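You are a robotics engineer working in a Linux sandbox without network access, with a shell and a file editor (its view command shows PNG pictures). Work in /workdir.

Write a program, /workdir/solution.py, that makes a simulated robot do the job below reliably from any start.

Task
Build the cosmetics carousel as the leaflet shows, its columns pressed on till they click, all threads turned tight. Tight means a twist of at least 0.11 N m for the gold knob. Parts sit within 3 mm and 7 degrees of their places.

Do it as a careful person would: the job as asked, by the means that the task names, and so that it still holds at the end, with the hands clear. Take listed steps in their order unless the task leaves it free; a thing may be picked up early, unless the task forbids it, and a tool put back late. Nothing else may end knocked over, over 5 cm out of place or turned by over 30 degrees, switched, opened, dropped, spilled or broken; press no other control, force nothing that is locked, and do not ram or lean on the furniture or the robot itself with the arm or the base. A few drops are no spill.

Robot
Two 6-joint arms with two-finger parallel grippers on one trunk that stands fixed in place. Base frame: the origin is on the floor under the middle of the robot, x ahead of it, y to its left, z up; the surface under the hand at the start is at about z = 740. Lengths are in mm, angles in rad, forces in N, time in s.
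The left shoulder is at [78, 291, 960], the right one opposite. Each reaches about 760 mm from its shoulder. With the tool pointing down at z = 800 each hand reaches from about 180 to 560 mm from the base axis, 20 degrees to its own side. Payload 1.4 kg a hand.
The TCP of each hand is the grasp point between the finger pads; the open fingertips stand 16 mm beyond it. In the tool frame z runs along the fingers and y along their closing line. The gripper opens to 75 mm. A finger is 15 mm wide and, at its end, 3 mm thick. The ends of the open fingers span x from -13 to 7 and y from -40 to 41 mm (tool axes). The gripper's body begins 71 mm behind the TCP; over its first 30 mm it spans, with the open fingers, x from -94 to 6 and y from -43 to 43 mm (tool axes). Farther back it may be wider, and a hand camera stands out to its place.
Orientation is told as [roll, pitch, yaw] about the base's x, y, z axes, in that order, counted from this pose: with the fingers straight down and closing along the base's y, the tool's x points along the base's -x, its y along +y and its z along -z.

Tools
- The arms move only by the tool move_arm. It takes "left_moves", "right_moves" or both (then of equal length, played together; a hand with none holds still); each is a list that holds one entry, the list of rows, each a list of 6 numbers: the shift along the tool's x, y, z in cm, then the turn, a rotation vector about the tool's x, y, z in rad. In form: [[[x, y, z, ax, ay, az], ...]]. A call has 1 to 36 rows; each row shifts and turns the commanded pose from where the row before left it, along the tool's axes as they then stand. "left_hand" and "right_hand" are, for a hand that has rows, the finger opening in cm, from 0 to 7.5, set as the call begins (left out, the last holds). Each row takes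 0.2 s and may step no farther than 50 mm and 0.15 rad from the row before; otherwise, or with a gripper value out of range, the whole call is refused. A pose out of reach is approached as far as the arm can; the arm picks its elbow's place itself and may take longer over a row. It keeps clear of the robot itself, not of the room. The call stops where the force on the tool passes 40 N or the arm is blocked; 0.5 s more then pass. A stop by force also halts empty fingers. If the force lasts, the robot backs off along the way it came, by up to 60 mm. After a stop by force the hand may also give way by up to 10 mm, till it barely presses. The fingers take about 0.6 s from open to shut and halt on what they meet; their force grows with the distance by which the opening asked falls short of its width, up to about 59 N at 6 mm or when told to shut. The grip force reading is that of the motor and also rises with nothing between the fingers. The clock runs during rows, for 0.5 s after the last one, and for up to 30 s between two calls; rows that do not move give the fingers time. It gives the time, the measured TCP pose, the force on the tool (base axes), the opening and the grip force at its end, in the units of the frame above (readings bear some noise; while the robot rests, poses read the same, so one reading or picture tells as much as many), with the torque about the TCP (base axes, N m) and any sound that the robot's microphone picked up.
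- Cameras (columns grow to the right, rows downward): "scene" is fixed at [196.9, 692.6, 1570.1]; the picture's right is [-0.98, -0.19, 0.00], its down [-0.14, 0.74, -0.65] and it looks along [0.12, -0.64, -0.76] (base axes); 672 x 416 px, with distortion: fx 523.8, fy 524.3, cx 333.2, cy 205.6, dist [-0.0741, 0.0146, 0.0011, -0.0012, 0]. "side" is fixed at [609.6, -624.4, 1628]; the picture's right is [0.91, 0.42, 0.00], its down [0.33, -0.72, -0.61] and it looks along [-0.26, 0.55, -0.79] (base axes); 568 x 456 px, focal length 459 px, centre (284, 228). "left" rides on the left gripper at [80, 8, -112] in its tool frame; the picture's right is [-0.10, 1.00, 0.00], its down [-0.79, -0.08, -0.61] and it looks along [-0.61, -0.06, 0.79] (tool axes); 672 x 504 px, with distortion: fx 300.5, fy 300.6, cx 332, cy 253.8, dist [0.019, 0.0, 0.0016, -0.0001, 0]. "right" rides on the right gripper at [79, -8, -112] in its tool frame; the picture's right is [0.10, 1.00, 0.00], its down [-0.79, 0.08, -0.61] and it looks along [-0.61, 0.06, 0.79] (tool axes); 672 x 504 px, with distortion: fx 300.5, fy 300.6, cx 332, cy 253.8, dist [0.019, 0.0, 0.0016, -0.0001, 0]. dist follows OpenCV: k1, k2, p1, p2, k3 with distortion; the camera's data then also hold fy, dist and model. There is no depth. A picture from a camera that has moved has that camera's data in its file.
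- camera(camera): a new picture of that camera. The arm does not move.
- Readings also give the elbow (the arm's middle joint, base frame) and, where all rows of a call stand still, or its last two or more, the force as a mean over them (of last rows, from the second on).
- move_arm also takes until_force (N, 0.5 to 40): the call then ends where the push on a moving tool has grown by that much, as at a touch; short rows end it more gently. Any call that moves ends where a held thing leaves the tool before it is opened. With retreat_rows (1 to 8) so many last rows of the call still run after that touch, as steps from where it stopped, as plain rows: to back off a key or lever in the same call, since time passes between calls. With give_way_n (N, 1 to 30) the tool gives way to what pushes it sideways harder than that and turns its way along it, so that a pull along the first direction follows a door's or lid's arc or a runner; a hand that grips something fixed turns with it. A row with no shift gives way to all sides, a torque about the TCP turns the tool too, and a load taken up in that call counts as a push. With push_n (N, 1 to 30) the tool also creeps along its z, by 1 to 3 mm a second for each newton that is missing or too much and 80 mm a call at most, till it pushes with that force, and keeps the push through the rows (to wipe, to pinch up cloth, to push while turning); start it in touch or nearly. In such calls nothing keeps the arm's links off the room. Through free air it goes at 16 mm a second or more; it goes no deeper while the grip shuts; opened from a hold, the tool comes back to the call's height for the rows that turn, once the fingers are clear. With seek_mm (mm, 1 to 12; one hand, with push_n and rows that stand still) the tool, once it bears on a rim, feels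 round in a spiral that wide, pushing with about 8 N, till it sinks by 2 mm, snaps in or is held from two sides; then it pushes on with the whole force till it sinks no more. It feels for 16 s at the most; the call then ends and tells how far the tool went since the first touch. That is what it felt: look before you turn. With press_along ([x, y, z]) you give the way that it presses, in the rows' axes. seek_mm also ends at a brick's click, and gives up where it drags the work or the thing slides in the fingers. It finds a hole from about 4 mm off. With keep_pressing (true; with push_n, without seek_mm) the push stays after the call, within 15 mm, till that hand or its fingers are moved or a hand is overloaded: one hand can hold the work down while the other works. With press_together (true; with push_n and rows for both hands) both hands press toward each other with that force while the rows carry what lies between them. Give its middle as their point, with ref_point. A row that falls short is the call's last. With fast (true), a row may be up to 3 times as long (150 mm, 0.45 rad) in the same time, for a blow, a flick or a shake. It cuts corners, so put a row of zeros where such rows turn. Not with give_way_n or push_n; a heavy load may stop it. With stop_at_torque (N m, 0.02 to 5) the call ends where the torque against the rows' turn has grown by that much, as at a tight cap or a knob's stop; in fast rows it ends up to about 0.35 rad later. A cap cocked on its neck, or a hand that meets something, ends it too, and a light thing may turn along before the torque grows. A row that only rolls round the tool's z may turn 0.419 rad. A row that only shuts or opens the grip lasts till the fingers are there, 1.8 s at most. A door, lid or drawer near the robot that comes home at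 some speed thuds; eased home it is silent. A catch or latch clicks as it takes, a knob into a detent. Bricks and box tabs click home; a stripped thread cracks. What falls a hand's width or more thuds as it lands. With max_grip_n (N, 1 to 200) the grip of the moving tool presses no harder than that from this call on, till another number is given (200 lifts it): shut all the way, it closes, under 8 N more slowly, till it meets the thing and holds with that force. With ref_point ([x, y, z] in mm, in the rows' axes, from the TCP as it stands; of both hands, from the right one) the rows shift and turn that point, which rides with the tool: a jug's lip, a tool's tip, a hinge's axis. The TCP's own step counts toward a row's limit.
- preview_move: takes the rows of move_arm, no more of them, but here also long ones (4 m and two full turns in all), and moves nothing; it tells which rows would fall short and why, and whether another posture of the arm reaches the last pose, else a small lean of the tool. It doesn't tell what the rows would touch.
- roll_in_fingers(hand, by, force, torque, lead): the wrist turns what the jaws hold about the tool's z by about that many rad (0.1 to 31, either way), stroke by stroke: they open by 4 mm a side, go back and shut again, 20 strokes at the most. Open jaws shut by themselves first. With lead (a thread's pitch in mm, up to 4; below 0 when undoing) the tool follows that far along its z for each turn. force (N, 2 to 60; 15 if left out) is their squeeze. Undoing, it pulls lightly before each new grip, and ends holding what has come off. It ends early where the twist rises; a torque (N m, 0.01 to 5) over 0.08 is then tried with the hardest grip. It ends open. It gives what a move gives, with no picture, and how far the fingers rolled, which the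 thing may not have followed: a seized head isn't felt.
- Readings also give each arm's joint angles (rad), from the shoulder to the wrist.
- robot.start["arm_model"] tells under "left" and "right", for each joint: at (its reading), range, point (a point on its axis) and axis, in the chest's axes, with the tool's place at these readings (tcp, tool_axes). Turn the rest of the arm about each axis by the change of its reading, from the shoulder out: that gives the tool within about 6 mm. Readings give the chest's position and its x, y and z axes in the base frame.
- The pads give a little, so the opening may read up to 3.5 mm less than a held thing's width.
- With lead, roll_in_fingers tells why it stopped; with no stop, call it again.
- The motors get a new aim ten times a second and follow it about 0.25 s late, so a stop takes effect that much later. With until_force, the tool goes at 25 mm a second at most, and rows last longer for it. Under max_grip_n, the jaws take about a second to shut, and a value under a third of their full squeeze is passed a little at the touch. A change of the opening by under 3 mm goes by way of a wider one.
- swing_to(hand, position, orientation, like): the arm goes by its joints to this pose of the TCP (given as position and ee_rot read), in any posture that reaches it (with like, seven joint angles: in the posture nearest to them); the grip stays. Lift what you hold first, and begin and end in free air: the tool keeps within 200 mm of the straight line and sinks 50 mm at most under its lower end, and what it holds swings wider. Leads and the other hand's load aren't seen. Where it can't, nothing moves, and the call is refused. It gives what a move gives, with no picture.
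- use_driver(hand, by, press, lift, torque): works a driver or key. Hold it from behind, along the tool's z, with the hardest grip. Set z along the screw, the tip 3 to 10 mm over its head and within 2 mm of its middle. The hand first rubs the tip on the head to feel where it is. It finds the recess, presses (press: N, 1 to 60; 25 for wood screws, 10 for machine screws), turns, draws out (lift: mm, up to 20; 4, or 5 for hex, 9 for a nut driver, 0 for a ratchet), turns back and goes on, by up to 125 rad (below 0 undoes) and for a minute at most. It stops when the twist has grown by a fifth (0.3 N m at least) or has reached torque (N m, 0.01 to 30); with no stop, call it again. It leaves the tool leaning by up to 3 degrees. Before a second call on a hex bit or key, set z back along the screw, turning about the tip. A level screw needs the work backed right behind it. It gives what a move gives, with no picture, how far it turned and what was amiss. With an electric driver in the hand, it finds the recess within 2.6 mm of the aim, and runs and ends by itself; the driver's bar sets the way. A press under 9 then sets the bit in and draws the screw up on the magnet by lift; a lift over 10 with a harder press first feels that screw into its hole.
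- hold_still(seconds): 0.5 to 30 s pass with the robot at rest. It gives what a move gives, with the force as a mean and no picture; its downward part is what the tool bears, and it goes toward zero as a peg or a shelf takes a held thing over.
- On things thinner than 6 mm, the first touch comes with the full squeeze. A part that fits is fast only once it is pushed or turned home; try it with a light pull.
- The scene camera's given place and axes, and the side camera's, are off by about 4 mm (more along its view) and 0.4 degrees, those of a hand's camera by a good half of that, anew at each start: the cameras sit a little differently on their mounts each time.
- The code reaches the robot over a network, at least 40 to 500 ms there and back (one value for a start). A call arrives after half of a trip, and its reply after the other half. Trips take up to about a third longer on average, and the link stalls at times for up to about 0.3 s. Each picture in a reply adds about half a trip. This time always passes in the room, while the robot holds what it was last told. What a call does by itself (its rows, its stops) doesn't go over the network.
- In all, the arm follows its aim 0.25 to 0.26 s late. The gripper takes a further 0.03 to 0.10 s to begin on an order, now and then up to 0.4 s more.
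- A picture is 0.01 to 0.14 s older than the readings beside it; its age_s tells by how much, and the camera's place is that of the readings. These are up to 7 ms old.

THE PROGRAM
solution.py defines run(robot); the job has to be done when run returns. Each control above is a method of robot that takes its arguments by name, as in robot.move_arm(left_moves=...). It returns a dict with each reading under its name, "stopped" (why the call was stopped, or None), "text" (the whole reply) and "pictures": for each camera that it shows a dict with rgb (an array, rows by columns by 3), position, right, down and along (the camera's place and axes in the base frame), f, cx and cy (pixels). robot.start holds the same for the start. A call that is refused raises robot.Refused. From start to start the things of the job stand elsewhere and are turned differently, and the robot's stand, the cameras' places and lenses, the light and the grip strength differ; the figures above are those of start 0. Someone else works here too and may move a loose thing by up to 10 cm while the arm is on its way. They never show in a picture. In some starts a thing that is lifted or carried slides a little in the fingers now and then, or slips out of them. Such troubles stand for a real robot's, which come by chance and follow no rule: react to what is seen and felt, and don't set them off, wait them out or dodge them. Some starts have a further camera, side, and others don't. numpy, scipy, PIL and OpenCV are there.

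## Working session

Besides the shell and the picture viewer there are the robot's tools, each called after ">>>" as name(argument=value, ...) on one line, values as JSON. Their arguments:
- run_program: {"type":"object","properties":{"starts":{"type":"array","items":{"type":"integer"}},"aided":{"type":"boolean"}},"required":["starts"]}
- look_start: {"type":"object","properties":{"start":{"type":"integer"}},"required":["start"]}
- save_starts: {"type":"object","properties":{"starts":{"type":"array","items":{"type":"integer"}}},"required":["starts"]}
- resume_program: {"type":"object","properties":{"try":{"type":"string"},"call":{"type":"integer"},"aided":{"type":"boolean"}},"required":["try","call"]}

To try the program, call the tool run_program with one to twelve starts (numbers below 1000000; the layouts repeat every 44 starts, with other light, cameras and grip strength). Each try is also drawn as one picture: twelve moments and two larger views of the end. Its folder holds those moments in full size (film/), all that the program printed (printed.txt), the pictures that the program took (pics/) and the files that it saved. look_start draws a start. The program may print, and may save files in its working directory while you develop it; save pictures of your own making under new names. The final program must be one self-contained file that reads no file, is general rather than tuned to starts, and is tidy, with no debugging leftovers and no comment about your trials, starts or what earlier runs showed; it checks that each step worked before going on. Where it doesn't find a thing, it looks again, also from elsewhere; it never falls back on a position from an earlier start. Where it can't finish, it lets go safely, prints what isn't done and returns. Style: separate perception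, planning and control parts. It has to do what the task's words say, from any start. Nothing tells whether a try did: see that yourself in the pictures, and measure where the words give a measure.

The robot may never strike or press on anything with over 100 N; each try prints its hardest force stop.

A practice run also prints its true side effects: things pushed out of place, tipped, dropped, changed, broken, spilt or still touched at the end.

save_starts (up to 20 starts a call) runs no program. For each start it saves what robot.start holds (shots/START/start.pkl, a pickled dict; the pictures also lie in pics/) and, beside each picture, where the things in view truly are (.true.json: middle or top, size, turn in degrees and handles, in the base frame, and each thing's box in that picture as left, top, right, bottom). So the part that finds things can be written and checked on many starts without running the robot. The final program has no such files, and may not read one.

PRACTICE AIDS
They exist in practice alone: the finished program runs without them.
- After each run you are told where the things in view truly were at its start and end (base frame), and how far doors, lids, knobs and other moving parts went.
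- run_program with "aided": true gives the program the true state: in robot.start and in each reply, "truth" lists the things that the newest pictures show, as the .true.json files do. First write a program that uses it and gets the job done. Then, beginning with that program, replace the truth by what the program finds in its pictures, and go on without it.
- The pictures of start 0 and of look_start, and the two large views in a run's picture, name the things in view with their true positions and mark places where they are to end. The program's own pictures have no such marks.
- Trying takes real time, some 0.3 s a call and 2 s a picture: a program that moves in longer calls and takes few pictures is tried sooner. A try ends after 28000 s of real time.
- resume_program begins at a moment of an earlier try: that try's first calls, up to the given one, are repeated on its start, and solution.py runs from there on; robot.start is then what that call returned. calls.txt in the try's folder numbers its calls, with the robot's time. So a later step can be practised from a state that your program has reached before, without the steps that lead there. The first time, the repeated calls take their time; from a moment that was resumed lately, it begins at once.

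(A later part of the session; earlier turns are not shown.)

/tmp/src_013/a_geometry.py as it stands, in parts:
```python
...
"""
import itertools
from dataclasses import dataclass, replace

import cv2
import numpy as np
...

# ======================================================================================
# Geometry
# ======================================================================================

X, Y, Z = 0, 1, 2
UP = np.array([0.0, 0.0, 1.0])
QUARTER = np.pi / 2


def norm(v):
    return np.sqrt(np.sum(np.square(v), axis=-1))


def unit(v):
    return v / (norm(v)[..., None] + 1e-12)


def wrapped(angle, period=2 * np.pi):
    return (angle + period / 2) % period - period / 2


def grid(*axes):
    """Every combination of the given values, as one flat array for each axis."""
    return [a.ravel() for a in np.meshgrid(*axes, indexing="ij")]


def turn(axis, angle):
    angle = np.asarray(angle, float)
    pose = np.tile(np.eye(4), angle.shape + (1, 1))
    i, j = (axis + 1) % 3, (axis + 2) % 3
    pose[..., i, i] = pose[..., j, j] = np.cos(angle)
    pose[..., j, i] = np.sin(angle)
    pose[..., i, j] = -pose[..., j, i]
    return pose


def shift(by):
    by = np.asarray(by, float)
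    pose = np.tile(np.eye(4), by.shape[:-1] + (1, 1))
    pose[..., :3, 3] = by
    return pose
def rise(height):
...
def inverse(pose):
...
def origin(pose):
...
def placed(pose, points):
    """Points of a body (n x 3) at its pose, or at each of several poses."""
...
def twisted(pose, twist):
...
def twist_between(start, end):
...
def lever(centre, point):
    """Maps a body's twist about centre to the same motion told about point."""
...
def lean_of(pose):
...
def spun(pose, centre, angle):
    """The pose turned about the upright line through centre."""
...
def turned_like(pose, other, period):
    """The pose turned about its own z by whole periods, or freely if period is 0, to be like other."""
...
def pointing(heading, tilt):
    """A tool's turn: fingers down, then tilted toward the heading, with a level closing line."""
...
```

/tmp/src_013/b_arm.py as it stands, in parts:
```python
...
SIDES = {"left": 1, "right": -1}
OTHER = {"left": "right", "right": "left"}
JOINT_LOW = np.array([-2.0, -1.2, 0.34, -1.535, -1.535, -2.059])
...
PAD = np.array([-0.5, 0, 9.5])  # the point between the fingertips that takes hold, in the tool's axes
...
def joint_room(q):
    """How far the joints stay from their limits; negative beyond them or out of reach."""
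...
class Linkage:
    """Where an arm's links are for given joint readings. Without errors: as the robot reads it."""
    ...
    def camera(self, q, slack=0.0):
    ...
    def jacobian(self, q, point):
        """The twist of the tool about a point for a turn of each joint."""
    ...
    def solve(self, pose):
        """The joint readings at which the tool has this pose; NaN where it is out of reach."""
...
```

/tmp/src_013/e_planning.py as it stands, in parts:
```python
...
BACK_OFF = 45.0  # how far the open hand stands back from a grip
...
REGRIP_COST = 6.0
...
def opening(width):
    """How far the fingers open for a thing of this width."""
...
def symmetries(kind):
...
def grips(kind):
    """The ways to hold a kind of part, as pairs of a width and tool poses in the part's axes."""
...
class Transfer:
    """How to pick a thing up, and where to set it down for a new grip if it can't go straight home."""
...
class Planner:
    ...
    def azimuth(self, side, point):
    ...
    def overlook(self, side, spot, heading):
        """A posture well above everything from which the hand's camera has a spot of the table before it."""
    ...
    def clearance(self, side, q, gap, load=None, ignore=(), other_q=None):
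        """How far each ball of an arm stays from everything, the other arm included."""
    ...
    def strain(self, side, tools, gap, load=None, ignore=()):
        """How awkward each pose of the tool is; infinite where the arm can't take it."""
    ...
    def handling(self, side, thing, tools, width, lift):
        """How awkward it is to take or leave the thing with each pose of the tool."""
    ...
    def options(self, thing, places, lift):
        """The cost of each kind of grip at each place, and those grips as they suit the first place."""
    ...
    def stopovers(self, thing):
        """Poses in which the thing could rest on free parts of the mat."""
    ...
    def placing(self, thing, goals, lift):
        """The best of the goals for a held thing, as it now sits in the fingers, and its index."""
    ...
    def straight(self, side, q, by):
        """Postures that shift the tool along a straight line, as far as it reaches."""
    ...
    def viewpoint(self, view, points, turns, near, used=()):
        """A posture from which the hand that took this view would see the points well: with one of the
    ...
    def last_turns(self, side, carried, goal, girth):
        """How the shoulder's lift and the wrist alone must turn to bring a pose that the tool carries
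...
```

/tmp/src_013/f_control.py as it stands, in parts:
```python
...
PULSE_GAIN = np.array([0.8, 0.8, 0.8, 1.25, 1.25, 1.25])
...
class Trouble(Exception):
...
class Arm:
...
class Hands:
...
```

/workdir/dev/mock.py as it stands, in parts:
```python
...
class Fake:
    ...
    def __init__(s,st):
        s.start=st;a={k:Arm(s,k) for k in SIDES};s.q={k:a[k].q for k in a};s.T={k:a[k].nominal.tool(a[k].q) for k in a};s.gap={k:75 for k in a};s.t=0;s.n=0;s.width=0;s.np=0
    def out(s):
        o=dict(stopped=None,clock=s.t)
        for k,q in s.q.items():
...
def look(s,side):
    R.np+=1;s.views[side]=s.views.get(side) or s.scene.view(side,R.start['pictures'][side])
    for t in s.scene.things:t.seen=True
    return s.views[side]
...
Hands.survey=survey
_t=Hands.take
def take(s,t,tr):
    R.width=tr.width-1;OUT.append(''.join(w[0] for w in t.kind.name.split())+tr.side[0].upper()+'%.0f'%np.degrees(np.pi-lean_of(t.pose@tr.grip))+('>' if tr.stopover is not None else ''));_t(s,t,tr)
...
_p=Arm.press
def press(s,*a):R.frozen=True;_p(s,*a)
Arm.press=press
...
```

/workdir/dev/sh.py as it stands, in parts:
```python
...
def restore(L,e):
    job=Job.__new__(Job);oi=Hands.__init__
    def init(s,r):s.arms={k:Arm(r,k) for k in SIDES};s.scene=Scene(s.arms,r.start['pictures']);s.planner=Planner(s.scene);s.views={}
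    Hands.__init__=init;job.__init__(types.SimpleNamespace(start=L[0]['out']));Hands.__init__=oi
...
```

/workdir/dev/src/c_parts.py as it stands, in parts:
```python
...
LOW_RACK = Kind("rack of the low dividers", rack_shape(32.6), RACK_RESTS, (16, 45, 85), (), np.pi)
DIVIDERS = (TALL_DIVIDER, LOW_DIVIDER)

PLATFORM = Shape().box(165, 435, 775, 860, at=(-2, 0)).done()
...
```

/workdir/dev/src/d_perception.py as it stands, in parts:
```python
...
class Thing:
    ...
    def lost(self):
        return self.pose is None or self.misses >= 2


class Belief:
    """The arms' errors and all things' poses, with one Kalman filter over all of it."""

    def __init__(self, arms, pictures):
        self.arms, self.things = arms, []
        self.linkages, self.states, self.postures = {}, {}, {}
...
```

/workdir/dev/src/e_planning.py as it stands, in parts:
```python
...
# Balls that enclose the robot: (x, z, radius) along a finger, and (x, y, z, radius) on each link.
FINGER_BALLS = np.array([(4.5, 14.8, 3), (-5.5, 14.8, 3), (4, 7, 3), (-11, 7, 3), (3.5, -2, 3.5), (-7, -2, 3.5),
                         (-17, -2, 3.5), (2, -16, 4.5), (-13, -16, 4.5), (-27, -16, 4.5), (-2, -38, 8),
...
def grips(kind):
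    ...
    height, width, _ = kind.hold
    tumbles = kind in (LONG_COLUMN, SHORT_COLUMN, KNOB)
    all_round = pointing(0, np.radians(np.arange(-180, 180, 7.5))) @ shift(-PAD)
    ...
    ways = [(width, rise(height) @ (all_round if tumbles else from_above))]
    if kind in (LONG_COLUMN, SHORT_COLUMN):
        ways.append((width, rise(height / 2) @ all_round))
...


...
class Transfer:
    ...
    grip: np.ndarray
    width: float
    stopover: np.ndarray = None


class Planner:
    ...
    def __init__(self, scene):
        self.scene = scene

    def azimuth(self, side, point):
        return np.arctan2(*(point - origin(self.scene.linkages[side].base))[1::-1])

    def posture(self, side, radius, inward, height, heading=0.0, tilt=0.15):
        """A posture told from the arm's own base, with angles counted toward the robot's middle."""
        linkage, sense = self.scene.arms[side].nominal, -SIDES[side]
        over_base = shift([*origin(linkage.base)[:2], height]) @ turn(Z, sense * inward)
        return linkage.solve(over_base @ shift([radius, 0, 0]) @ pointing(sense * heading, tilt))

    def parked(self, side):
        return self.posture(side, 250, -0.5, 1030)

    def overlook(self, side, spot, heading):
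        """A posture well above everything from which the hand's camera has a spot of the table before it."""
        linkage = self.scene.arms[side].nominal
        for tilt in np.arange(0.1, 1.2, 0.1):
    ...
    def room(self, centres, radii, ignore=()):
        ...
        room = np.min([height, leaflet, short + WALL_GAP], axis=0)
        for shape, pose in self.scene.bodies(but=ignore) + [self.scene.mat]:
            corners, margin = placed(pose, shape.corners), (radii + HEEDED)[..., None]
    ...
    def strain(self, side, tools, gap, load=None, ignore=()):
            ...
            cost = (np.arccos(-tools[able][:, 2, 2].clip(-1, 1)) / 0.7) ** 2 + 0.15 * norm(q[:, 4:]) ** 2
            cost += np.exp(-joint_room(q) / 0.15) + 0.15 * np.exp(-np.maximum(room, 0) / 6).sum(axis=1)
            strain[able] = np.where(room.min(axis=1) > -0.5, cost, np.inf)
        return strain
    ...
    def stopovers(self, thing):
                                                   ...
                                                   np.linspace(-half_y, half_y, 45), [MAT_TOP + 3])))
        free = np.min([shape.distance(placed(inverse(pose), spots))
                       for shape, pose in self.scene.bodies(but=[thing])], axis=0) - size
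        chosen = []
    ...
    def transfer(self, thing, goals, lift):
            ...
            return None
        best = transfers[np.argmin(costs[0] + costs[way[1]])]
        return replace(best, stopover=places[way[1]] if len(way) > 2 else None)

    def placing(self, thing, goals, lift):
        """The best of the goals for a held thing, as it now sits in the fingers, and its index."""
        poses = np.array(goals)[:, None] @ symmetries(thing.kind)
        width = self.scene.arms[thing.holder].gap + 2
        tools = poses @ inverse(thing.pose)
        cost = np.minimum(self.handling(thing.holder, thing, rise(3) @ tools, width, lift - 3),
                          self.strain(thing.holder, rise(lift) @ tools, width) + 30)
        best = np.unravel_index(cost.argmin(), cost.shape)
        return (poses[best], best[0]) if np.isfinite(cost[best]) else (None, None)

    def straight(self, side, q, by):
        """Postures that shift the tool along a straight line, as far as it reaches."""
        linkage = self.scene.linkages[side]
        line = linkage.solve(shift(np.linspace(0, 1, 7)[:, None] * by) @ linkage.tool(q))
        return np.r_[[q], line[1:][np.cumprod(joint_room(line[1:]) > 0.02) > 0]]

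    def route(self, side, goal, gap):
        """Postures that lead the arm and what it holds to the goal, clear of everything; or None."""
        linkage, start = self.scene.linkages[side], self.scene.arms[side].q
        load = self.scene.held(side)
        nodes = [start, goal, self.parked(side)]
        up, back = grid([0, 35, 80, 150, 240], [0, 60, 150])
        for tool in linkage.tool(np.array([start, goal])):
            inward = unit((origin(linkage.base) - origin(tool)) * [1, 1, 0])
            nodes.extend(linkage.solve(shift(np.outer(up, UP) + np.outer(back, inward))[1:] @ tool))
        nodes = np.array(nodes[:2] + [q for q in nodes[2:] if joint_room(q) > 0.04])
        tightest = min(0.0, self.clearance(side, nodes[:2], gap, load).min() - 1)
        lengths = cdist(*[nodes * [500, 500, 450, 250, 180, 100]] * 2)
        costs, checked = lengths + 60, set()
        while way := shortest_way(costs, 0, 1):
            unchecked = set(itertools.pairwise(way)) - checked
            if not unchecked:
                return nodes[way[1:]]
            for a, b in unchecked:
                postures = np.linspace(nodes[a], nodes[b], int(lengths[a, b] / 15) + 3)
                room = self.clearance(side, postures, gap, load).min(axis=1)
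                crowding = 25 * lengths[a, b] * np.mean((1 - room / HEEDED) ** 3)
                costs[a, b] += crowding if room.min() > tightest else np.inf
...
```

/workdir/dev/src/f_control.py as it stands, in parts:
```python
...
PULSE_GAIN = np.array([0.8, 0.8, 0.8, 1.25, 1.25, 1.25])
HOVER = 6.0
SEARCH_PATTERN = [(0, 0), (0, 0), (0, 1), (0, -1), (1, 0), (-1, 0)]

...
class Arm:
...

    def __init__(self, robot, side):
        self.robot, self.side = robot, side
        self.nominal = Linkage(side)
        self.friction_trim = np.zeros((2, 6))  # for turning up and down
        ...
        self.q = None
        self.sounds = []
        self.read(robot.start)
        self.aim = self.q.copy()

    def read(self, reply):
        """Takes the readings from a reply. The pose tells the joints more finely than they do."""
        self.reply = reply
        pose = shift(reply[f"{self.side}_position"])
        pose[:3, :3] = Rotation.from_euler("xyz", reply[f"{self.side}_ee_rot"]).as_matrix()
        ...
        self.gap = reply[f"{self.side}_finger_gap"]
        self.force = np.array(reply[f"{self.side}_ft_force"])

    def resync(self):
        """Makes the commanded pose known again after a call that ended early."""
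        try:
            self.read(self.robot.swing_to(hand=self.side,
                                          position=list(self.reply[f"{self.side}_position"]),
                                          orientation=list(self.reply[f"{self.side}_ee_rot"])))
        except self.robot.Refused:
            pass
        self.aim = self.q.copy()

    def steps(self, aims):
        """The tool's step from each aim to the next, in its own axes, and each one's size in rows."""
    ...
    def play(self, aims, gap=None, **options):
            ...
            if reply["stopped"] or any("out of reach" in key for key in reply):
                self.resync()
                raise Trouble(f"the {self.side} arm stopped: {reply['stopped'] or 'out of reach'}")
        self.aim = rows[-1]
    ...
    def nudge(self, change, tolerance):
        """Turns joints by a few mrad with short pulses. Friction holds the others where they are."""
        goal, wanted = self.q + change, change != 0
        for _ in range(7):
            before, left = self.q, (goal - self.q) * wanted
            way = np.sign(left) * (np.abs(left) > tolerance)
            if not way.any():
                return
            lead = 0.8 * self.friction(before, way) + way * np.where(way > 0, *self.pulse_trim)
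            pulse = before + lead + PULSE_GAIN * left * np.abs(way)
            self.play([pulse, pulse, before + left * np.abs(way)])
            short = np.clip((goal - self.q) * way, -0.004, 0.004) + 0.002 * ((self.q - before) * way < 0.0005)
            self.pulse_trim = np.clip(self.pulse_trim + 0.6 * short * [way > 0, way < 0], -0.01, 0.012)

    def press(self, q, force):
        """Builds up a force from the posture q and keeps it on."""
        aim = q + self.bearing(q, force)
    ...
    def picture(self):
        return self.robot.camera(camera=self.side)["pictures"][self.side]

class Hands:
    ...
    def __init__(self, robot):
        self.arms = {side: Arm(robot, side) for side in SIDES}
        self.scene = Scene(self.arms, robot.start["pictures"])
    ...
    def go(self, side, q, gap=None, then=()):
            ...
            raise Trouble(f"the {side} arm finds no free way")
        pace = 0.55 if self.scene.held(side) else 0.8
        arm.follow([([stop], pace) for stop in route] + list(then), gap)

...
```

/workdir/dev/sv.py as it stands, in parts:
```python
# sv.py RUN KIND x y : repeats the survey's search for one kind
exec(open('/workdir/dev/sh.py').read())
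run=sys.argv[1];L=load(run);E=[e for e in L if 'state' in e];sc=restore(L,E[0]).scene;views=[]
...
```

```bash
cd /workdir; python - <<'EOF'
exec(open('/workdir/dev/ed.py').read())
sub('a_geometry.py','import itertools\n','import itertools\nfrom collections import Counter\nfrom contextlib import contextmanager, suppress\n')
# ---------------- planning
sub(PL,'(4.5, 14.8, 3), (-5.5, 14.8, 3)','(4.5, 13.8, 3), (-5.5, 13.8, 3)')
sub(PL,'''    width: float
    stopover''','''    width: float
    cost: float = 0.0
    stopover''')
sub(PL,'''        self.scene = scene

''','''        self.scene = scene
        self.site = []  # the room that the carousel will fill, while that is being kept clear
        self.ghosts = []

    @contextmanager
    def imagining(self, poses, ghosts=()):
        """Lets plans be made as if things had other poses, or further bodies stood there."""
        actual = {thing: thing.pose for thing in poses}
        for thing in poses:
            thing.pose = poses[thing]
        self.ghosts = list(ghosts)
        yield
        self.ghosts = []
        for thing in poses:
            thing.pose = actual[thing]

''')
sub(PL,'self.scene.bodies(but=ignore) + [self.scene.mat]','self.scene.bodies(but=ignore) + self.ghosts + [self.scene.mat]')
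sub(PL,'''            cost += np.exp(-joint_room(q) / 0.15) + 0.15 * np.exp(-np.maximum(room, 0) / 6).sum(axis=1)
''','''            cost += np.exp(-joint_room(q) / 0.15) + 2 * np.exp((JOINT_LOW[2] - q[:, 2]) / 0.25)
            cost += 0.15 * np.exp(-np.maximum(room, 0) / 6).sum(axis=1)
''')
sub(PL,'''        self.site = []  # the room that the carousel will fill, while that is being kept clear
''','')
sub(PL,'for shape, pose in self.scene.bodies(but=[thing])], axis=0) - size','for shape, pose in self.scene.bodies(but=[thing]) + self.ghosts], axis=(0, 1)) - size')
sub(PL,'shape.distance(placed(inverse(pose), spots))','shape.distance(placed(inverse(pose) @ rise([0, 25]), spots))')
cut(PL,'        best = transfers[np.argmin(costs[0] + costs[way[1]])]','    def placing','''        best = transfers[np.argmin(costs[0] + costs[way[1]])]
        return replace(best, cost=hops[way[:-1], way[1:]].sum() - REGRIP_COST,
                       stopover=places[way[1]] if len(way) > 2 else None)

    def clearing(self, thing, goals, tower):
        """A transfer that takes a thing out of the way of a tower that is yet to be built; None if
        the thing may stay, or can't be moved."""
        if norm((origin(thing.pose) - origin(tower[1]))[:2]) > 300:
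            return None
        now, transfers = self.options(thing, thing.pose[None], 25)
        with self.imagining({}, [tower]):
            beneath = norm(placed(inverse(tower[1]) @ thing.pose, thing.shape.corners)[:, :2]).min()
            hemmed_in = self.options(thing, thing.pose[None], 25)[0].min() > now.min() + REGRIP_COST
            if beneath > tower[0].corners[:, 0].max() + 7 and not hemmed_in:
                return None
            places = self.stopovers(thing)
            there = self.options(thing, np.r_[[thing.pose], places], 25)[0][1:]
        onward = there + self.options(thing, goals, 30)[0].min(axis=0)
        costs = (now + there).min(axis=1) + np.minimum(onward.min(axis=1), 5 * REGRIP_COST)
        if not np.isfinite(costs).any():
            return None
        return replace(transfers[np.argmin(now + there[costs.argmin()])], stopover=places[costs.argmin()])

    def turning(self, thing, goals, lift, carousel):
        """An angle to turn the carousel by so that the thing's goals on it get much easier to reach,
        and a grip on the carousel's top part to do that with; None if there is none."""
        top, centre = carousel[-1], origin(carousel[0].pose)
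        taking, widths_and_grips = self.options(thing, thing.pose[None], lift)[0], grips(top.kind)[0]
        holds = (symmetries(top.kind) @ widths_and_grips[1][:, None]).reshape(-1, 4, 4)

        def costs(angle):
            with self.imagining({part: spun(part.pose, centre, angle) for part in carousel}):
                leaving = self.options(thing, spun(goals, centre, angle), lift)[0]
                return (min((taking + leaving).min(), leaving.min() + 3 * REGRIP_COST),
                        np.array([self.handling(side, top, top.pose @ holds, widths_and_grips[0], 0) for side in SIDES]))

        (least, before), best = costs(0), None
        for angle in (0.4, -0.4, 0.8, -0.8) if least > 1.3 * REGRIP_COST else ():
            cost, after = costs(angle)
            side, hold = np.unravel_index(np.argmin(before + after), after.shape)
            cost += 0.5 * REGRIP_COST + 0.2 * (before + after).min()
            if cost < least:
                least, best = cost, (angle, Transfer(list(SIDES)[side], holds[hold], widths_and_grips[0]))
        return best

    def arc(self, side, tool, thing):
        """Postures that carry the tool clockwise round a thing's upright axis, from as far back as it
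        can go to as far on."""
        tools = spun(tool, origin(self.scene.pose(thing)), np.linspace(1.6, -1.6, 33))
        q = self.scene.linkages[side].solve(tools)
        free = np.isfinite(self.strain(side, tools, opening(thing.kind.hold[1]), ignore=[thing]))
        free &= (joint_room(q) > 0.12) & (q[:, 2] > 0.6)
        stretches = np.cumsum(~free)
        return q[free & (stretches == stretches[16])]

''')
# ---------------- control
cut(CT,'    def __init__(self, robot, side):','        self.nominal = Link','''    def __init__(self, robot, side, sounds):
        self.robot, self.side, self.sounds = robot, side, sounds
''')
sub(CT,'        self.sounds = []\n','')
sub(CT,'        self.reply = reply\n','        self.sounds.append(str(reply.get("heard")))\n')
sub(CT,'''        self.force = np.array(reply[f"{self.side}_ft_force"])
''','''        self.force = np.array(reply[f"{self.side}_ft_force"])
        self.torque = np.array(reply[f"{self.side}_wrist_torque"])
''')
cut(CT,'    def resync','    def steps','''    def resync(self):
        """Makes the commanded pose known again. Rows are steps, so their small errors add up."""
        self.aim = self.q.copy()
        pose = self.nominal.tool(self.q) @ inverse(pointing(0, 0))
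        angles = Rotation.from_matrix(pose[:3, :3]).as_euler("xyz")
        with suppress(self.robot.Refused):
            self.read(self.robot.swing_to(hand=self.side, position=origin(pose).tolist(), orientation=angles.tolist()))
            return True
        return False

''')
sub(CT,'''        self.aim = self.q.copy()
        pose = self.nominal.tool(self.q) @''','''        q = self.q
        pose = self.nominal.tool(q) @''')
sub(CT,'''            return True
        return False
''','''            self.aim = q
''')
sub(CT,'''                self.resync()
                raise''','''                self.aim = self.q
                self.resync()
                raise''')
sub(CT,'''        return self.robot.camera(camera=self.side)["pictures"][self.side]''','''        reply = self.robot.camera(camera=self.side)
        self.sounds.append(str(reply.get("heard")))
        return reply["pictures"][self.side]''')
cut(CT,'        goal, wanted = self.q + change','    def press','''        goal, wanted = self.q + change, change != 0
        self.pulse_trim *= 0.8
        for _ in range(5):
            before, left = self.q, (goal - self.q) * wanted
            way = np.sign(left) * (np.abs(left) > tolerance)
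            if not way.any() or np.abs(goal - self.q)[~wanted].max() > 0.008:
                return
            lead = 0.8 * self.friction(before, way) + way * np.where(way > 0, *self.pulse_trim)
            pulse = before + lead + PULSE_GAIN * left * np.abs(way)
            self.play([pulse, pulse, before + left * np.abs(way)])
            short = np.clip((goal - self.q) * way, -0.004, 0.004) + 0.002 * ((self.q - before) * way < 0.0005)
            self.pulse_trim = np.clip(self.pulse_trim + 0.6 * short * [way > 0, way < 0], -0.01, 0.012)

''')
sub(CT,'''        self.arms = {side: Arm(robot, side) for side in SIDES}''','''        self.sounds = []
        self.arms = {side: Arm(robot, side, self.sounds) for side in SIDES}''')
sub(CT,'''        pace = 0.55 if self.scene.held(side) else 0.8
''','''        pace = 0.65 if self.scene.held(side) else 0.9
        arm.resync()
''')
cut(CT,'    def take(',None,'''    def find(self, thing):
        """Looks for a lost thing: round where it was last seen, then all over the table."""
        scene, views = self.scene, []
        spots = [] if thing.pose is None else [origin(thing.pose) * [1, 1, 0] + MAT_TOP * UP] * 3
        table = placed(scene.mat[1], np.transpose(grid([-100, 110], [-390, -130, 130, 390], [MAT_TOP])))
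        spots += sorted(table, key=lambda spot: norm(spot - spots[0]) if spots else spot[1])
        for spot, heading in zip(spots, itertools.cycle([0.7, -0.7, 0])):
            side = min(SIDES, key=lambda side: bool(scene.held(side)) - SIDES[side] * spot[1] / 1e4)
            with suppress(Trouble):
                self.park(OTHER[side])
                self.go(side, self.planner.overlook(side, spot, heading), 0)
                views.append(self.look(side))
            if thing.lost and len(views) > 1:
                scene.search([thing], views[-5:])
            if not thing.lost:
                return
        for lost in scene.stack(thing):
            lost.pose = None
        raise Trouble(f"the {thing.kind.name} is nowhere to be seen")

    def look_closer(self, side, thing, used):
        """Looks at a thing from another place than the eyes already used."""
        used.append(self.views[side].eye)
        heading, tilt = grid(self.planner.azimuth(side, origin(thing.pose)) + np.array([-0.7, 0, 0.7]), [0.1, 0.6, 1.1])
        self.go(side, self.planner.viewpoint(self.views[side], placed(thing.pose, thing.shape.corners),
                                             pointing(heading, tilt), self.arms[side].q, used))
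        self.look(side)

    def clasp(self, thing, transfer):
        """Closes a hand's fingers on a thing where it is."""
        side, scene = transfer.side, self.scene
        arm = self.arms[side]
        for _ in range(2):
            ready = thing.pose @ transfer.grip @ rise(-BACK_OFF)
            self.go(side, scene.linkages[side].solve(ready), opening(transfer.width))
            self.look(side)
            if not thing.seen:
                thing.misses += 2
                raise Trouble(f"the {thing.kind.name} is not where it was")
            goal = thing.pose @ transfer.grip
            if norm(origin(goal @ rise(-BACK_OFF)) - origin(ready)) < 8:
                break
        q = scene.linkages[side].solve(goal)
        if joint_room(q) < 0.02:
            raise Trouble(f"the {thing.kind.name} is out of reach")
        arm.follow([(self.planner.straight(side, q, -0.7 * BACK_OFF * goal[:3, 2])[::-1], 0.22)])
        arm.nudge(self.planner.last_turns(side, shift(PAD), goal @ shift(PAD), 30), GRIP_TOLERANCE)
        lying = inverse(scene.tool(side)) @ thing.pose
        arm.grip(0)
        self.touched(thing)
        if not -4.5 < arm.gap - transfer.width < 2:
            self.let_go(side, transfer.width)
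            raise Trouble(f"the fingers did not close on the {thing.kind.name}")
        return lying

    def take(self, thing, transfer):
        """Picks a thing up and measures how it sits in the fingers."""
        side, pinched = transfer.side, inverse(transfer.grip)
        self.park(OTHER[side])
        lying = self.clasp(thing, transfer)
        slip = lever(origin(pinched), PAD) @ twist_between(pinched, lying) * [1, 0, 1, 0, 1, 0]
        thing.holder, thing.base, self.arms[side].load = side, None, thing.kind.hold[2]
        self.scene.put(thing, twisted(pinched, lever(PAD, origin(pinched)) @ slip), [0.8, 0.5, 0.7, 0.012, 0.03, 0.012])
        self.slide(side, 35 * UP, 0.25)
        self.look(side)
        self.check_held(thing)

    def check_held(self, thing):
        """Raises Trouble if the readings or the pictures say that the thing has left its place in the fingers."""
        if self.arms[thing.holder].gap < EMPTY_GAP or thing.lost:
            raise Trouble(f"the {thing.kind.name} has slipped")

    def unhand(self, thing):
        """Takes in that a thing is no longer held."""
        pose = thing.base.pose @ thing.seat if thing.base else self.scene.pose(thing)
        self.arms[thing.holder].load, thing.holder = 0.0, None
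        self.scene.put(thing, pose, [1, 1, 1.5, 0.03, 0.03, 0.04])

    def let_go(self, side, width=0):
        """Opens the fingers, backs away and looks at what was left."""
        arm, thing, tool = self.arms[side], self.scene.held(side), self.scene.tool(side)
        if thing:
            self.unhand(thing)
        arm.grip(opening(max(arm.gap + 1, width)))
        self.slide(side, -BACK_OFF * tool[:3, 2])
        self.look(side)

    def recover(self):
        """After a step went wrong: takes in what has fallen, and draws the hands clear."""
        for side, arm in self.arms.items():
            thing = self.scene.held(side)
            if thing and arm.gap < EMPTY_GAP:
                self.unhand(thing)
                thing.misses, thing = 2, None
            arm.load = thing.kind.hold[2] if thing else 0.0
            if self.planner.clearance(side, arm.q, arm.gap, thing).min() < 5:
                with suppress(Trouble):
                    arm.relax()
                    self.slide(side, 30 * UP, 0.2) if thing else self.let_go(side)

    def set_down(self, thing, places):
        """Sets a held thing down on the mat, at the handiest of the places."""
        side = thing.holder
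        pose = self.planner.placing(thing, places, 20)[0]
        if pose is None:
            raise Trouble(f"the {thing.kind.name} can't be set down there")
        q = self.scene.linkages[side].solve(rise(-1) @ pose @ inverse(thing.pose))
        line = self.planner.straight(side, q, 25 * UP)[::-1]
        self.go(side, line[0], then=[(line, 0.15)])
        self.arms[side].press(q, -2.5 * UP)
        self.arms[side].relax()
        self.let_go(side)
        self.scene.level(thing)

    def home(self, thing, base, seat):
        """Where a held thing belongs, turned as it is held as far as its symmetry allows."""
        period = thing.kind.period if base.kind.period else 0
        return turned_like(base.pose @ seat, self.scene.pose(thing), period)

    def hover(self, thing, entry):
        """Brings a held thing to just over its entry, so that lowering the shoulder alone takes it there."""
        side = thing.holder
        linkage = self.scene.linkages[side]
        q = linkage.solve(entry @ inverse(thing.pose))
        if joint_room(q) < 0.02:
            raise Trouble(f"the place of the {thing.kind.name} is out of reach")
        q[1] += HOVER / linkage.jacobian(q, origin(entry))[2, 1]
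        line = self.planner.straight(side, q, 22 * UP)[::-1]
        self.go(side, line[0], then=[(line, 0.15)])

    def line_up(self, thing, joint, seat, offset):
        """Looks and corrects till the hovering thing is in line with its seat; gives the shoulder's
        turn that then brings it to the entry."""
        side = thing.holder
        arm, tolerance = self.arms[side], joint.play / np.array([1, 1, 1, 500, 600, 200])
        for attempt in range(7):
            self.look(side)
            self.check_held(thing)
            if joint.base.lost:
                raise Trouble(f"the {joint.base.kind.name} is not where it was")
            entry = self.home(thing, joint.base, seat @ shift([*offset, 0]) @ joint.entry)
            change = self.planner.last_turns(side, thing.pose, entry, joint.girth)
            if np.abs(change[3:]).max() > 0.035 or change[1] < 0.003:
                self.slide(side, 12 * UP)
                self.hover(thing, entry)
            elif thing.seen:
                arm.nudge(change * [0, 0, 0, 1, 1, 1], tolerance)
                left = self.planner.last_turns(side, thing.pose, entry, joint.girth)
                if np.all(np.abs(left) + 0.15 * np.abs(change) < (1.5 + 0.3 * attempt) * tolerance):
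                    return left[1]
        raise Trouble(f"the {thing.kind.name} can't be lined up")

    def short_of(self, thing, joint, seat):
        """How far a held thing is above its seat."""
        return (inverse(joint.base.pose @ seat) @ self.scene.pose(thing))[2, 3]

    def insert(self, thing, joint, seat, offset):
        """Lowers a hovering thing into its seat; tells whether it went in."""
        side = thing.holder
        lower = self.line_up(thing, joint, seat, offset)
        arm, linkage = self.arms[side], self.scene.linkages[side]
        sink = -linkage.jacobian(arm.q, origin(self.scene.pose(thing)))[2, 1]
        entered = arm.q + [0, lower + 3.5 / sink, 0, 0, 0, 0]
        seated = linkage.solve(self.home(thing, joint.base, seat @ rise(-1)) @ inverse(thing.pose))
        if joint_room(seated) < 0:
            raise Trouble(f"the place of the {thing.kind.name} is out of reach")
        arm.follow([([entered], 0.06), ([entered], 1), ([seated], 0.08)])
        self.scene.loosen([thing], [0.3, 0.1, 0.3, 0.003, 0.02, 0.003])
        self.touched(joint.base)
        return self.short_of(thing, joint, seat) < joint.depth - 5.5

    def fit(self, thing, joint):
        """Puts a held thing into one of the joint's seats and keeps hold of it; gives that seat."""
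        side, scene = thing.holder, self.scene
        pose, index = self.planner.placing(thing, joint.base.pose @ joint.seats, joint.depth + HOVER)
        if pose is None:
            raise Trouble(f"the {thing.kind.name} can't be put in with this grip")
        seat = joint.seats[index]
        if thing.shape.size > 50:
            tool = pose @ rise(joint.depth + 30) @ inverse(thing.pose)
            below = joint.base if joint.base.shape.size > 50 else joint.base.base
            q = self.planner.viewpoint(self.views[side], placed(below.pose, below.shape.corners),
                                       shift(-origin(tool))[None] @ tool,
                                       scene.linkages[side].solve(pose @ rise(joint.depth) @ inverse(thing.pose)))
            if q is not None:
                self.go(side, q)
                self.look(side)
                self.check_held(thing)
        period = thing.kind.period if joint.base.kind.period else 0
        self.hover(thing, turned_like(joint.base.pose @ seat @ joint.entry, pose, period))
        for offset in joint.play * np.array(SEARCH_PATTERN):
            if self.insert(thing, joint, seat, offset):
                return inverse(joint.base.pose) @ self.home(thing, joint.base, seat)
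            self.slide(side, (joint.depth + 15 - self.short_of(thing, joint, seat)) * UP, 0.15)
            self.hover(thing, self.home(thing, joint.base, seat @ joint.entry))
        raise Trouble(f"the {thing.kind.name} does not go in")

    def touched(self, thing):
        """Allows that a thing, and each one that it sits on, gave way a little."""
        while thing:
            spin = 0.05 if thing.kind is LARGE_TRAY else 0.005
            self.scene.loosen(self.scene.stack(thing), [0.4, 0.4, 0.1, 0.002, 0.002, spin])
            thing = thing.base

    def press_till_clicked(self, side, q, clicks):
        """Presses down the middle of the carousel, ever harder, till so many new columns have clicked,
        and any that was heard to come loose. Tells whether the new ones did."""
        for force in CLICK_FORCES:
            self.arms[side].press(q, -force * UP)
            heard = " ".join(self.sounds)
            if heard.count("snap") >= clicks + heard.count("pop"):
                break
        self.sounds.clear()
        return heard.count("snap") >= clicks

    def push_home(self, thing, joint, seat):
        """Presses an inserted thing down, lets go of it and checks that it sits."""
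        side, clicked = thing.holder, True
        arm = self.arms[side]
        q = self.planner.straight(side, arm.q, -np.clip(self.short_of(thing, joint, seat), 0, 5) * UP)[-1]
        with suppress(Trouble):
            if thing.kind in ASIDE:
                arm.press(q, -LIGHT_FORCE * UP)
            else:
                clicked = self.press_till_clicked(side, q, thing.kind in COLUMNS)
            arm.relax()
        thing.base, thing.seat = joint.base, seat
        self.let_go(side)
        self.check_seat(side, thing)
        if not clicked:
            thing.base = None
            raise Trouble(f"the {thing.kind.name} did not click")

    def check_seat(self, side, thing):
        """Raises Trouble unless the newest picture, or one from elsewhere, shows the thing in its seat."""
        eyes = []
        while not (thing.seen and thing.seated):
            if len(eyes) == 2:
                thing.base, thing.misses = None, 0 if thing.seen else 2
                raise Trouble(f"the {thing.kind.name} does not sit in its place")
            with suppress(Trouble):
                self.look_closer(side, thing, eyes)

    def turn_carousel(self, carousel, angle, transfer):
        """Turns the built parts on their foot by the topmost one."""
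        side, scene = transfer.side, self.scene
        self.park(OTHER[side])
        self.clasp(carousel[-1], transfer)
        centre = origin(carousel[-1].pose)
        arc = scene.linkages[side].solve(spun(scene.tool(side), centre, np.linspace(0, angle, 9)))
        arc = arc[np.cumprod(joint_room(arc) > 0) > 0]
        self.arms[side].follow([(arc, 0.4)])
        for part in carousel:
            part.pose = spun(part.pose, centre, angle * (len(arc) - 1) / 8)
        scene.loosen(carousel, [1, 1, 0.1, 0.003, 0.003, 0.03])
        self.let_go(side)


''')
sub(CT,'HOVER = 6.0\n','''GRIP_TOLERANCE = np.array([1, 0.004, 1, 0.005, 0.005, 0.012])
HOVER = 6.0
EMPTY_GAP = 1.5
LIGHT_FORCE, CLICK_FORCES = 4.0, (8, 13, 18, 24)
''')
sub(C,'DIVIDERS = (TALL_DIVIDER, LOW_DIVIDER)\n','''DIVIDERS, COLUMNS = (TALL_DIVIDER, LOW_DIVIDER), (LONG_COLUMN, SHORT_COLUMN)
ASIDE = (RING, *DIVIDERS)  # parts that the next one is not fitted to
''')
sub(PL,'kind in (LONG_COLUMN, SHORT_COLUMN, KNOB)','kind in (*COLUMNS, KNOB)',0)
sub(PL,'kind in (LONG_COLUMN, SHORT_COLUMN)','kind in COLUMNS',0)
sub(P,'''        return self.pose is None or self.misses >= 2
''','''        return self.pose is None or self.misses >= 2

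    @property
    def seated(self):
        place = self.base.pose @ self.seat
        miss = twist_between(place, turned_like(self.pose, place, self.kind.period if self.base.kind.period else 0))
        return norm(miss[:3]) < 3 and norm(miss[3:]) < np.radians(7)
''')
open('/workdir/dev/src/g_job.py','w').write('''# ======================================================================================
# The job
# ======================================================================================

TRIES = 7  # for each step


@dataclass
class Joint:
    """One step of the leaflet: parts of one kind go onto a base."""
    kind: Kind
    seats: np.ndarray  # where they belong, in the base's axes
    depth: float  # how far they slide in
    play: float  # how far off they may be and still go in
    girth: float  # how far from their axis that play is measured; 0 if they are round there
    base: Thing = None

    @property
    def entry(self):
        """How a part stands over its seat as it begins to go in. A divider goes in outer end first."""
        return rise(self.depth + 1.5) @ turn(Y, 0.05) if self.kind in DIVIDERS else rise(self.depth)


def groove_seats(radius):
    return turn(Z, np.arange(4) * QUARTER) @ shift([radius, 0, 3])


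LEAFLET = [
    Joint(RING, rise([16]), 20, 2.0, 0),
    Joint(LARGE_TRAY, rise([24]), 12, 1.5, 0),
    Joint(TALL_DIVIDER, groove_seats(49.6), 11.7, 0.7, 30),
    Joint(LONG_COLUMN, rise([19]), 14, 1.5, 20),
    Joint(MEDIUM_TRAY, rise([65]), 14, 1.5, 20),
    Joint(LOW_DIVIDER, groove_seats(39.6), 11.7, 0.7, 25),
    Joint(SHORT_COLUMN, rise([19]), 14, 1.5, 20),
    Joint(SMALL_TRAY, rise([35]), 14, 1.5, 20),
    Joint(SHORT_COLUMN, rise([19]), 14, 1.5, 20),
    Joint(PLATE, rise([35]), 14, 1.5, 20),
]


class Job:
    def __init__(self, robot):
        self.hands = Hands(robot)
        self.scene, self.planner = self.hands.scene, self.hands.planner
        self.foot = self.scene.add(FOOT)
        for kind in (LARGE_TRAY, MEDIUM_TRAY, PLATE):
            self.scene.add(kind)
        for rack_kind, kind in ((TALL_RACK, TALL_DIVIDER), (LOW_RACK, LOW_DIVIDER)):
            rack = self.scene.add(rack_kind)
            for y in (-51, -17, 17, 51):
                self.scene.add(kind, rack, shift([0, y, 3.6]))
        for kind in (SMALL_TRAY, RING, LONG_COLUMN, SHORT_COLUMN, SHORT_COLUMN, KNOB):
            self.scene.add(kind)

    def next_joint(self):
        """The first step of the leaflet that is not done, with the seats that are still free."""
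        base = self.foot
        for joint in LEAFLET:
            riders = [thing for thing in self.scene.things if thing.base is base and thing.kind is joint.kind]
            free = [seat for seat in joint.seats if all(norm(origin(seat - rider.seat)) > 10 for rider in riders)]
            if free:
                return replace(joint, base=base, seats=np.array(free))
            base = base if joint.kind in ASIDE else riders[0]
        return None

    def loose(self, kind):
        """The parts of a kind that are not built in: first a held one, then by their distance from the foot."""
        parts = [thing for thing in self.scene.things if thing.kind is kind and thing not in self.scene.stack(self.foot)]
        return sorted(parts, key=lambda part: np.inf if part.pose is None else
                      0 if part.holder else norm(origin(part.pose - self.foot.pose)))

    def relocate(self, thing):
        """Finds a lost thing again, and first what it sat on if that is lost too."""
        if thing.base and thing.base.misses and thing not in self.scene.stack(self.foot):
            thing.base.misses += 2
            self.hands.find(thing.base)
        if thing.lost and not thing.holder:
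            if thing not in self.scene.stack(self.foot):
                thing.base = None
            self.hands.find(thing)

    def clear_site(self):
        """Moves aside the parts that the growing carousel would cover or hem in."""
        base, tower = np.eye(4), Shape()
        for joint in LEAFLET:
            goals = self.foot.pose @ turn(Z, [0, 0.5, 1]) @ base @ joint.seats[0]
            for thing in self.loose(joint.kind) if joint.kind not in (*ASIDE, LARGE_TRAY) else ():
                with suppress(Trouble):
                    self.relocate(thing)
                transfer = not thing.lost and self.planner.clearing(thing, goals, (tower.done(), self.foot.pose))
                if transfer:
                    self.hands.take(thing, transfer)
                    self.hands.set_down(thing, [transfer.stopover])
            corners = placed(base @ joint.seats[0], joint.kind.shape.corners)
            tower.tube(0, norm(corners[:, :2]).max(), corners[:, 2].min(), corners[:, 2].max())
            base = base if joint.kind in ASIDE else base @ joint.seats[0]

    def fetch(self, joint):
        """Picks up a part for the joint. Gives it, or None if it had to be set down for a new grip."""
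        lift = joint.depth + 15
        for thing in self.loose(joint.kind):
            if thing.holder:
                return thing
            self.relocate(thing)
            carousel = [part for part in self.scene.stack(self.foot) if part.kind not in (FOOT, RING)]
            carousel.sort(key=lambda part: part is joint.base)
            turning = carousel and self.planner.turning(thing, joint.base.pose @ joint.seats, lift, carousel)
            if turning:
                self.hands.turn_carousel(carousel, *turning)
            transfer = self.planner.transfer(thing, joint.base.pose @ joint.seats, lift)
            if transfer:
                self.hands.take(thing, transfer)
                if transfer.stopover is None:
                    return thing
                return self.hands.set_down(thing, [transfer.stopover])
        for thing in self.loose(joint.kind):
            thing.misses += 2
        raise Trouble(f"no hand can bring the {joint.kind.name} to its place")

    def mount(self, joint):
        """Puts one more part of the joint's kind in its place."""
        self.relocate(joint.base)
        if joint.kind is LARGE_TRAY and not self.loose(LARGE_TRAY)[0].holder:
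            self.clear_site()
        thing = self.fetch(joint)
        if thing:
            self.hands.push_home(thing, joint, self.hands.fit(thing, joint))

    def free_hands(self, keep=None):
        """Sets down whatever the hands hold, unless it is of the kind to keep."""
        for thing in filter(None, map(self.scene.held, SIDES)):
            if thing.kind is not keep:
                self.hands.set_down(thing, self.planner.stopovers(thing))

    def build(self):
        """Works through the leaflet, trying each step anew when it goes wrong."""
        tries = Counter()
        while joint := self.next_joint():
            step = joint.base, joint.kind, len(joint.seats)
            tries[step] += 1
            if tries[step] > TRIES:
                raise Trouble(f"the {joint.kind.name} could not be put in its place")
            try:
                self.free_hands(keep=joint.kind if tries[step] % 3 or joint.kind in DIVIDERS else None)
                self.mount(joint)
            except Trouble as trouble:
                print(f"Trying again: {trouble}.")
                self.hands.recover()

    def stand_back(self):
        with suppress(Trouble):
            self.free_hands()
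        for side in SIDES:
            with suppress(Trouble):
                self.hands.park(side)


def run(robot):
    job = Job(robot)
    try:
        job.hands.survey()
        job.build()
        print("The carousel is built.")
    except Trouble as trouble:
        print(f"Not done: {trouble}.")
    job.stand_back()
''')
sub(PL,'top, centre = carousel[-1], origin(carousel[0].pose)\n        taking, widths_and_grips = self.options(thing, thing.pose[None], lift)[0], grips(top.kind)[0]','top, centre = carousel[-1], origin(carousel[-1].pose)\n        taking, (width, holds) = self.options(thing, thing.pose[None], lift)[0], grips(top.kind)[0]')
sub(PL,'widths_and_grips[0]','width',0);sub(PL,'widths_and_grips[1]','holds')
sub(CT,'scene.loosen(carousel, [1','scene.loosen(carousel[::-1], [1')
sub('/workdir/dev/mock.py','Arm(s,k)','Arm(s,k,[])');sub('/workdir/dev/sh.py','Arm(r,k)','Arm(r,k,[])')
cut('/workdir/dev/mock.py','_t=Hands.take','_p=Arm','''_t=Hands.clasp
def take(s,t,tr):
    R.width=tr.width-1;OUT.append('@'*(t in s.scene.stack(JOB.foot))+''.join(w[0] for w in t.kind.name.split())+tr.side[0].upper()+'%.0f'%np.degrees(np.pi-lean_of(t.pose@tr.grip))+('>' if tr.stopover is not None else ''));return _t(s,t,tr)
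Hands.clasp=take
def sw(s,hand,**k):s.T[hand]=Linkage(hand).tool(s.q[hand]);s.t+=1;s.n+=1;return s.out()
Fake.swing_to=sw
''')
sub('/workdir/dev/mock.py','t.seen=True','t.seen=True;t.misses=0')
EOF
python dev/mock.py 0 3 5 10 13 16 > /tmp/m1 2>&1 & python dev/mock.py 20 21 26 37 38 39 > /tmp/m2 2>&1; wait; cat /tmp/m1 /tmp/m2 | awk '!s[$0]++' | cut -c1-250 | head -50
```

```text
Trying again: the long column did not click.
Not done: the long column could not be put in its place.
0 4 cpu 480 s 204 53 grR0 ltL8 tdL0 tdL0 tdR0 tdL8 lcR12 lcR8 lcR8 lcR8 lcR8 lcR8 lcR8
3 11 cpu 532 s 230 59 grR1 scR8> scR0> ltL8 tdR0 tdR0 tdL8 tdR0 lcR0 lcR0 lcR0 lcR0 lcR0 lcR0 lcR0
5 5 cpu 525 s 219 56 grR15 lcR45> ltL15 tdL8 tdL8 tdR15 tdL23 lcR23 lcL15 lcL15 lcL15 lcL15 lcL15 lcL15
10 6 cpu 456 s 191 52 grR1 ltR23 tdR0 tdR0 tdR0 tdR0 lcR30> lcR37 lcR0 lcR0 lcR0 lcR0 lcR0
13 7 cpu 496 s 211 56 grR8 scR35> ltL30 tdR0 tdR0 tdR8 tdR8 lcR22 lcR8 lcR8 lcR8 lcR8 lcR8 lcR8
16 7 cpu 483 s 208 56 grR0 scR25> ltL23 tdR0 tdR0 tdR7 tdR7 lcR8 lcR8 lcR8 lcR8 lcR8 lcR8 lcR8
   pick l [ 642. -316.  748.] ...................
   pick r [ 642. -316.  748.] ...............[O34][O34][O34][O54]
   place l [ 462. -208.  764.] ..............l++[O32][O32]
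   place r [ 462. -208.  764.] [O23][O23]+++++++++++++++[O31][O31]
Trying again: no hand can bring the glide ring to its place.
Not done: the glide ring could not be put in its place.
20 10 cpu 33 s 16 6 
21 4 cpu 476 s 198 53 grR15 ltL23 tdL15 tdR8 tdL7 tdR23 lcR45 lcR23 lcR23 lcR23 lcR23 lcR23 lcR23
26 9 cpu 579 s 235 62 grR37 lcL53> scL45> scR53> ltL23 tdL15 tdL15 tdL30 tdL30 lcL22 lcL23 lcL23 lcL23 lcL23 lcL23 lcL23
37 4 cpu 506 s 210 54 grR15 ltL23 tdR8 tdL15 tdR23 tdL30 lcL23 lcR23 lcR23 lcR23 lcR23 lcR23 lcR23
38 4 cpu 512 s 206 54 grR30 ltL30 tdL23 tdR23 tdL45 tdR45 lcL37 lcL38 lcL38 lcL38 lcL38 lcL38 lcL38
39 4 cpu 466 s 200 53 grR15 ltL38 tdR8 tdR8 tdR23 tdR23 lcR15 lcR15 lcR15 lcR15 lcR15 lcR15 lcR15
```

```bash
cd /workdir; sed -i 's/o=dict(stopped=None,clock=s.t)/o=dict(stopped=None,clock=s.t,heard="snap")/' dev/mock.py; ls shots/20/pics; python - <<'EOF'
exec(open('/workdir/dev/off.py').read())
ims=[]
for s in (20,38,39,37):
    f=sorted(glob.glob(f'/workdir/shots/{s}/pics/*scene.png'))[0];im=np.array(Image.open(f).convert('RGB'));ims.append(cv2.resize(im[40:300,120:440],None,fx=2,fy=2,interpolation=cv2.INTER_CUBIC))
sheet(ims,2)
EOF
```

```text
000_left.json
000_left.png
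000_left.true.json
000_right.json
000_right.png
000_right.true.json
000_scene.json
000_scene.png
000_scene.true.json
000_side.json
000_side.png
000_side.true.json
```

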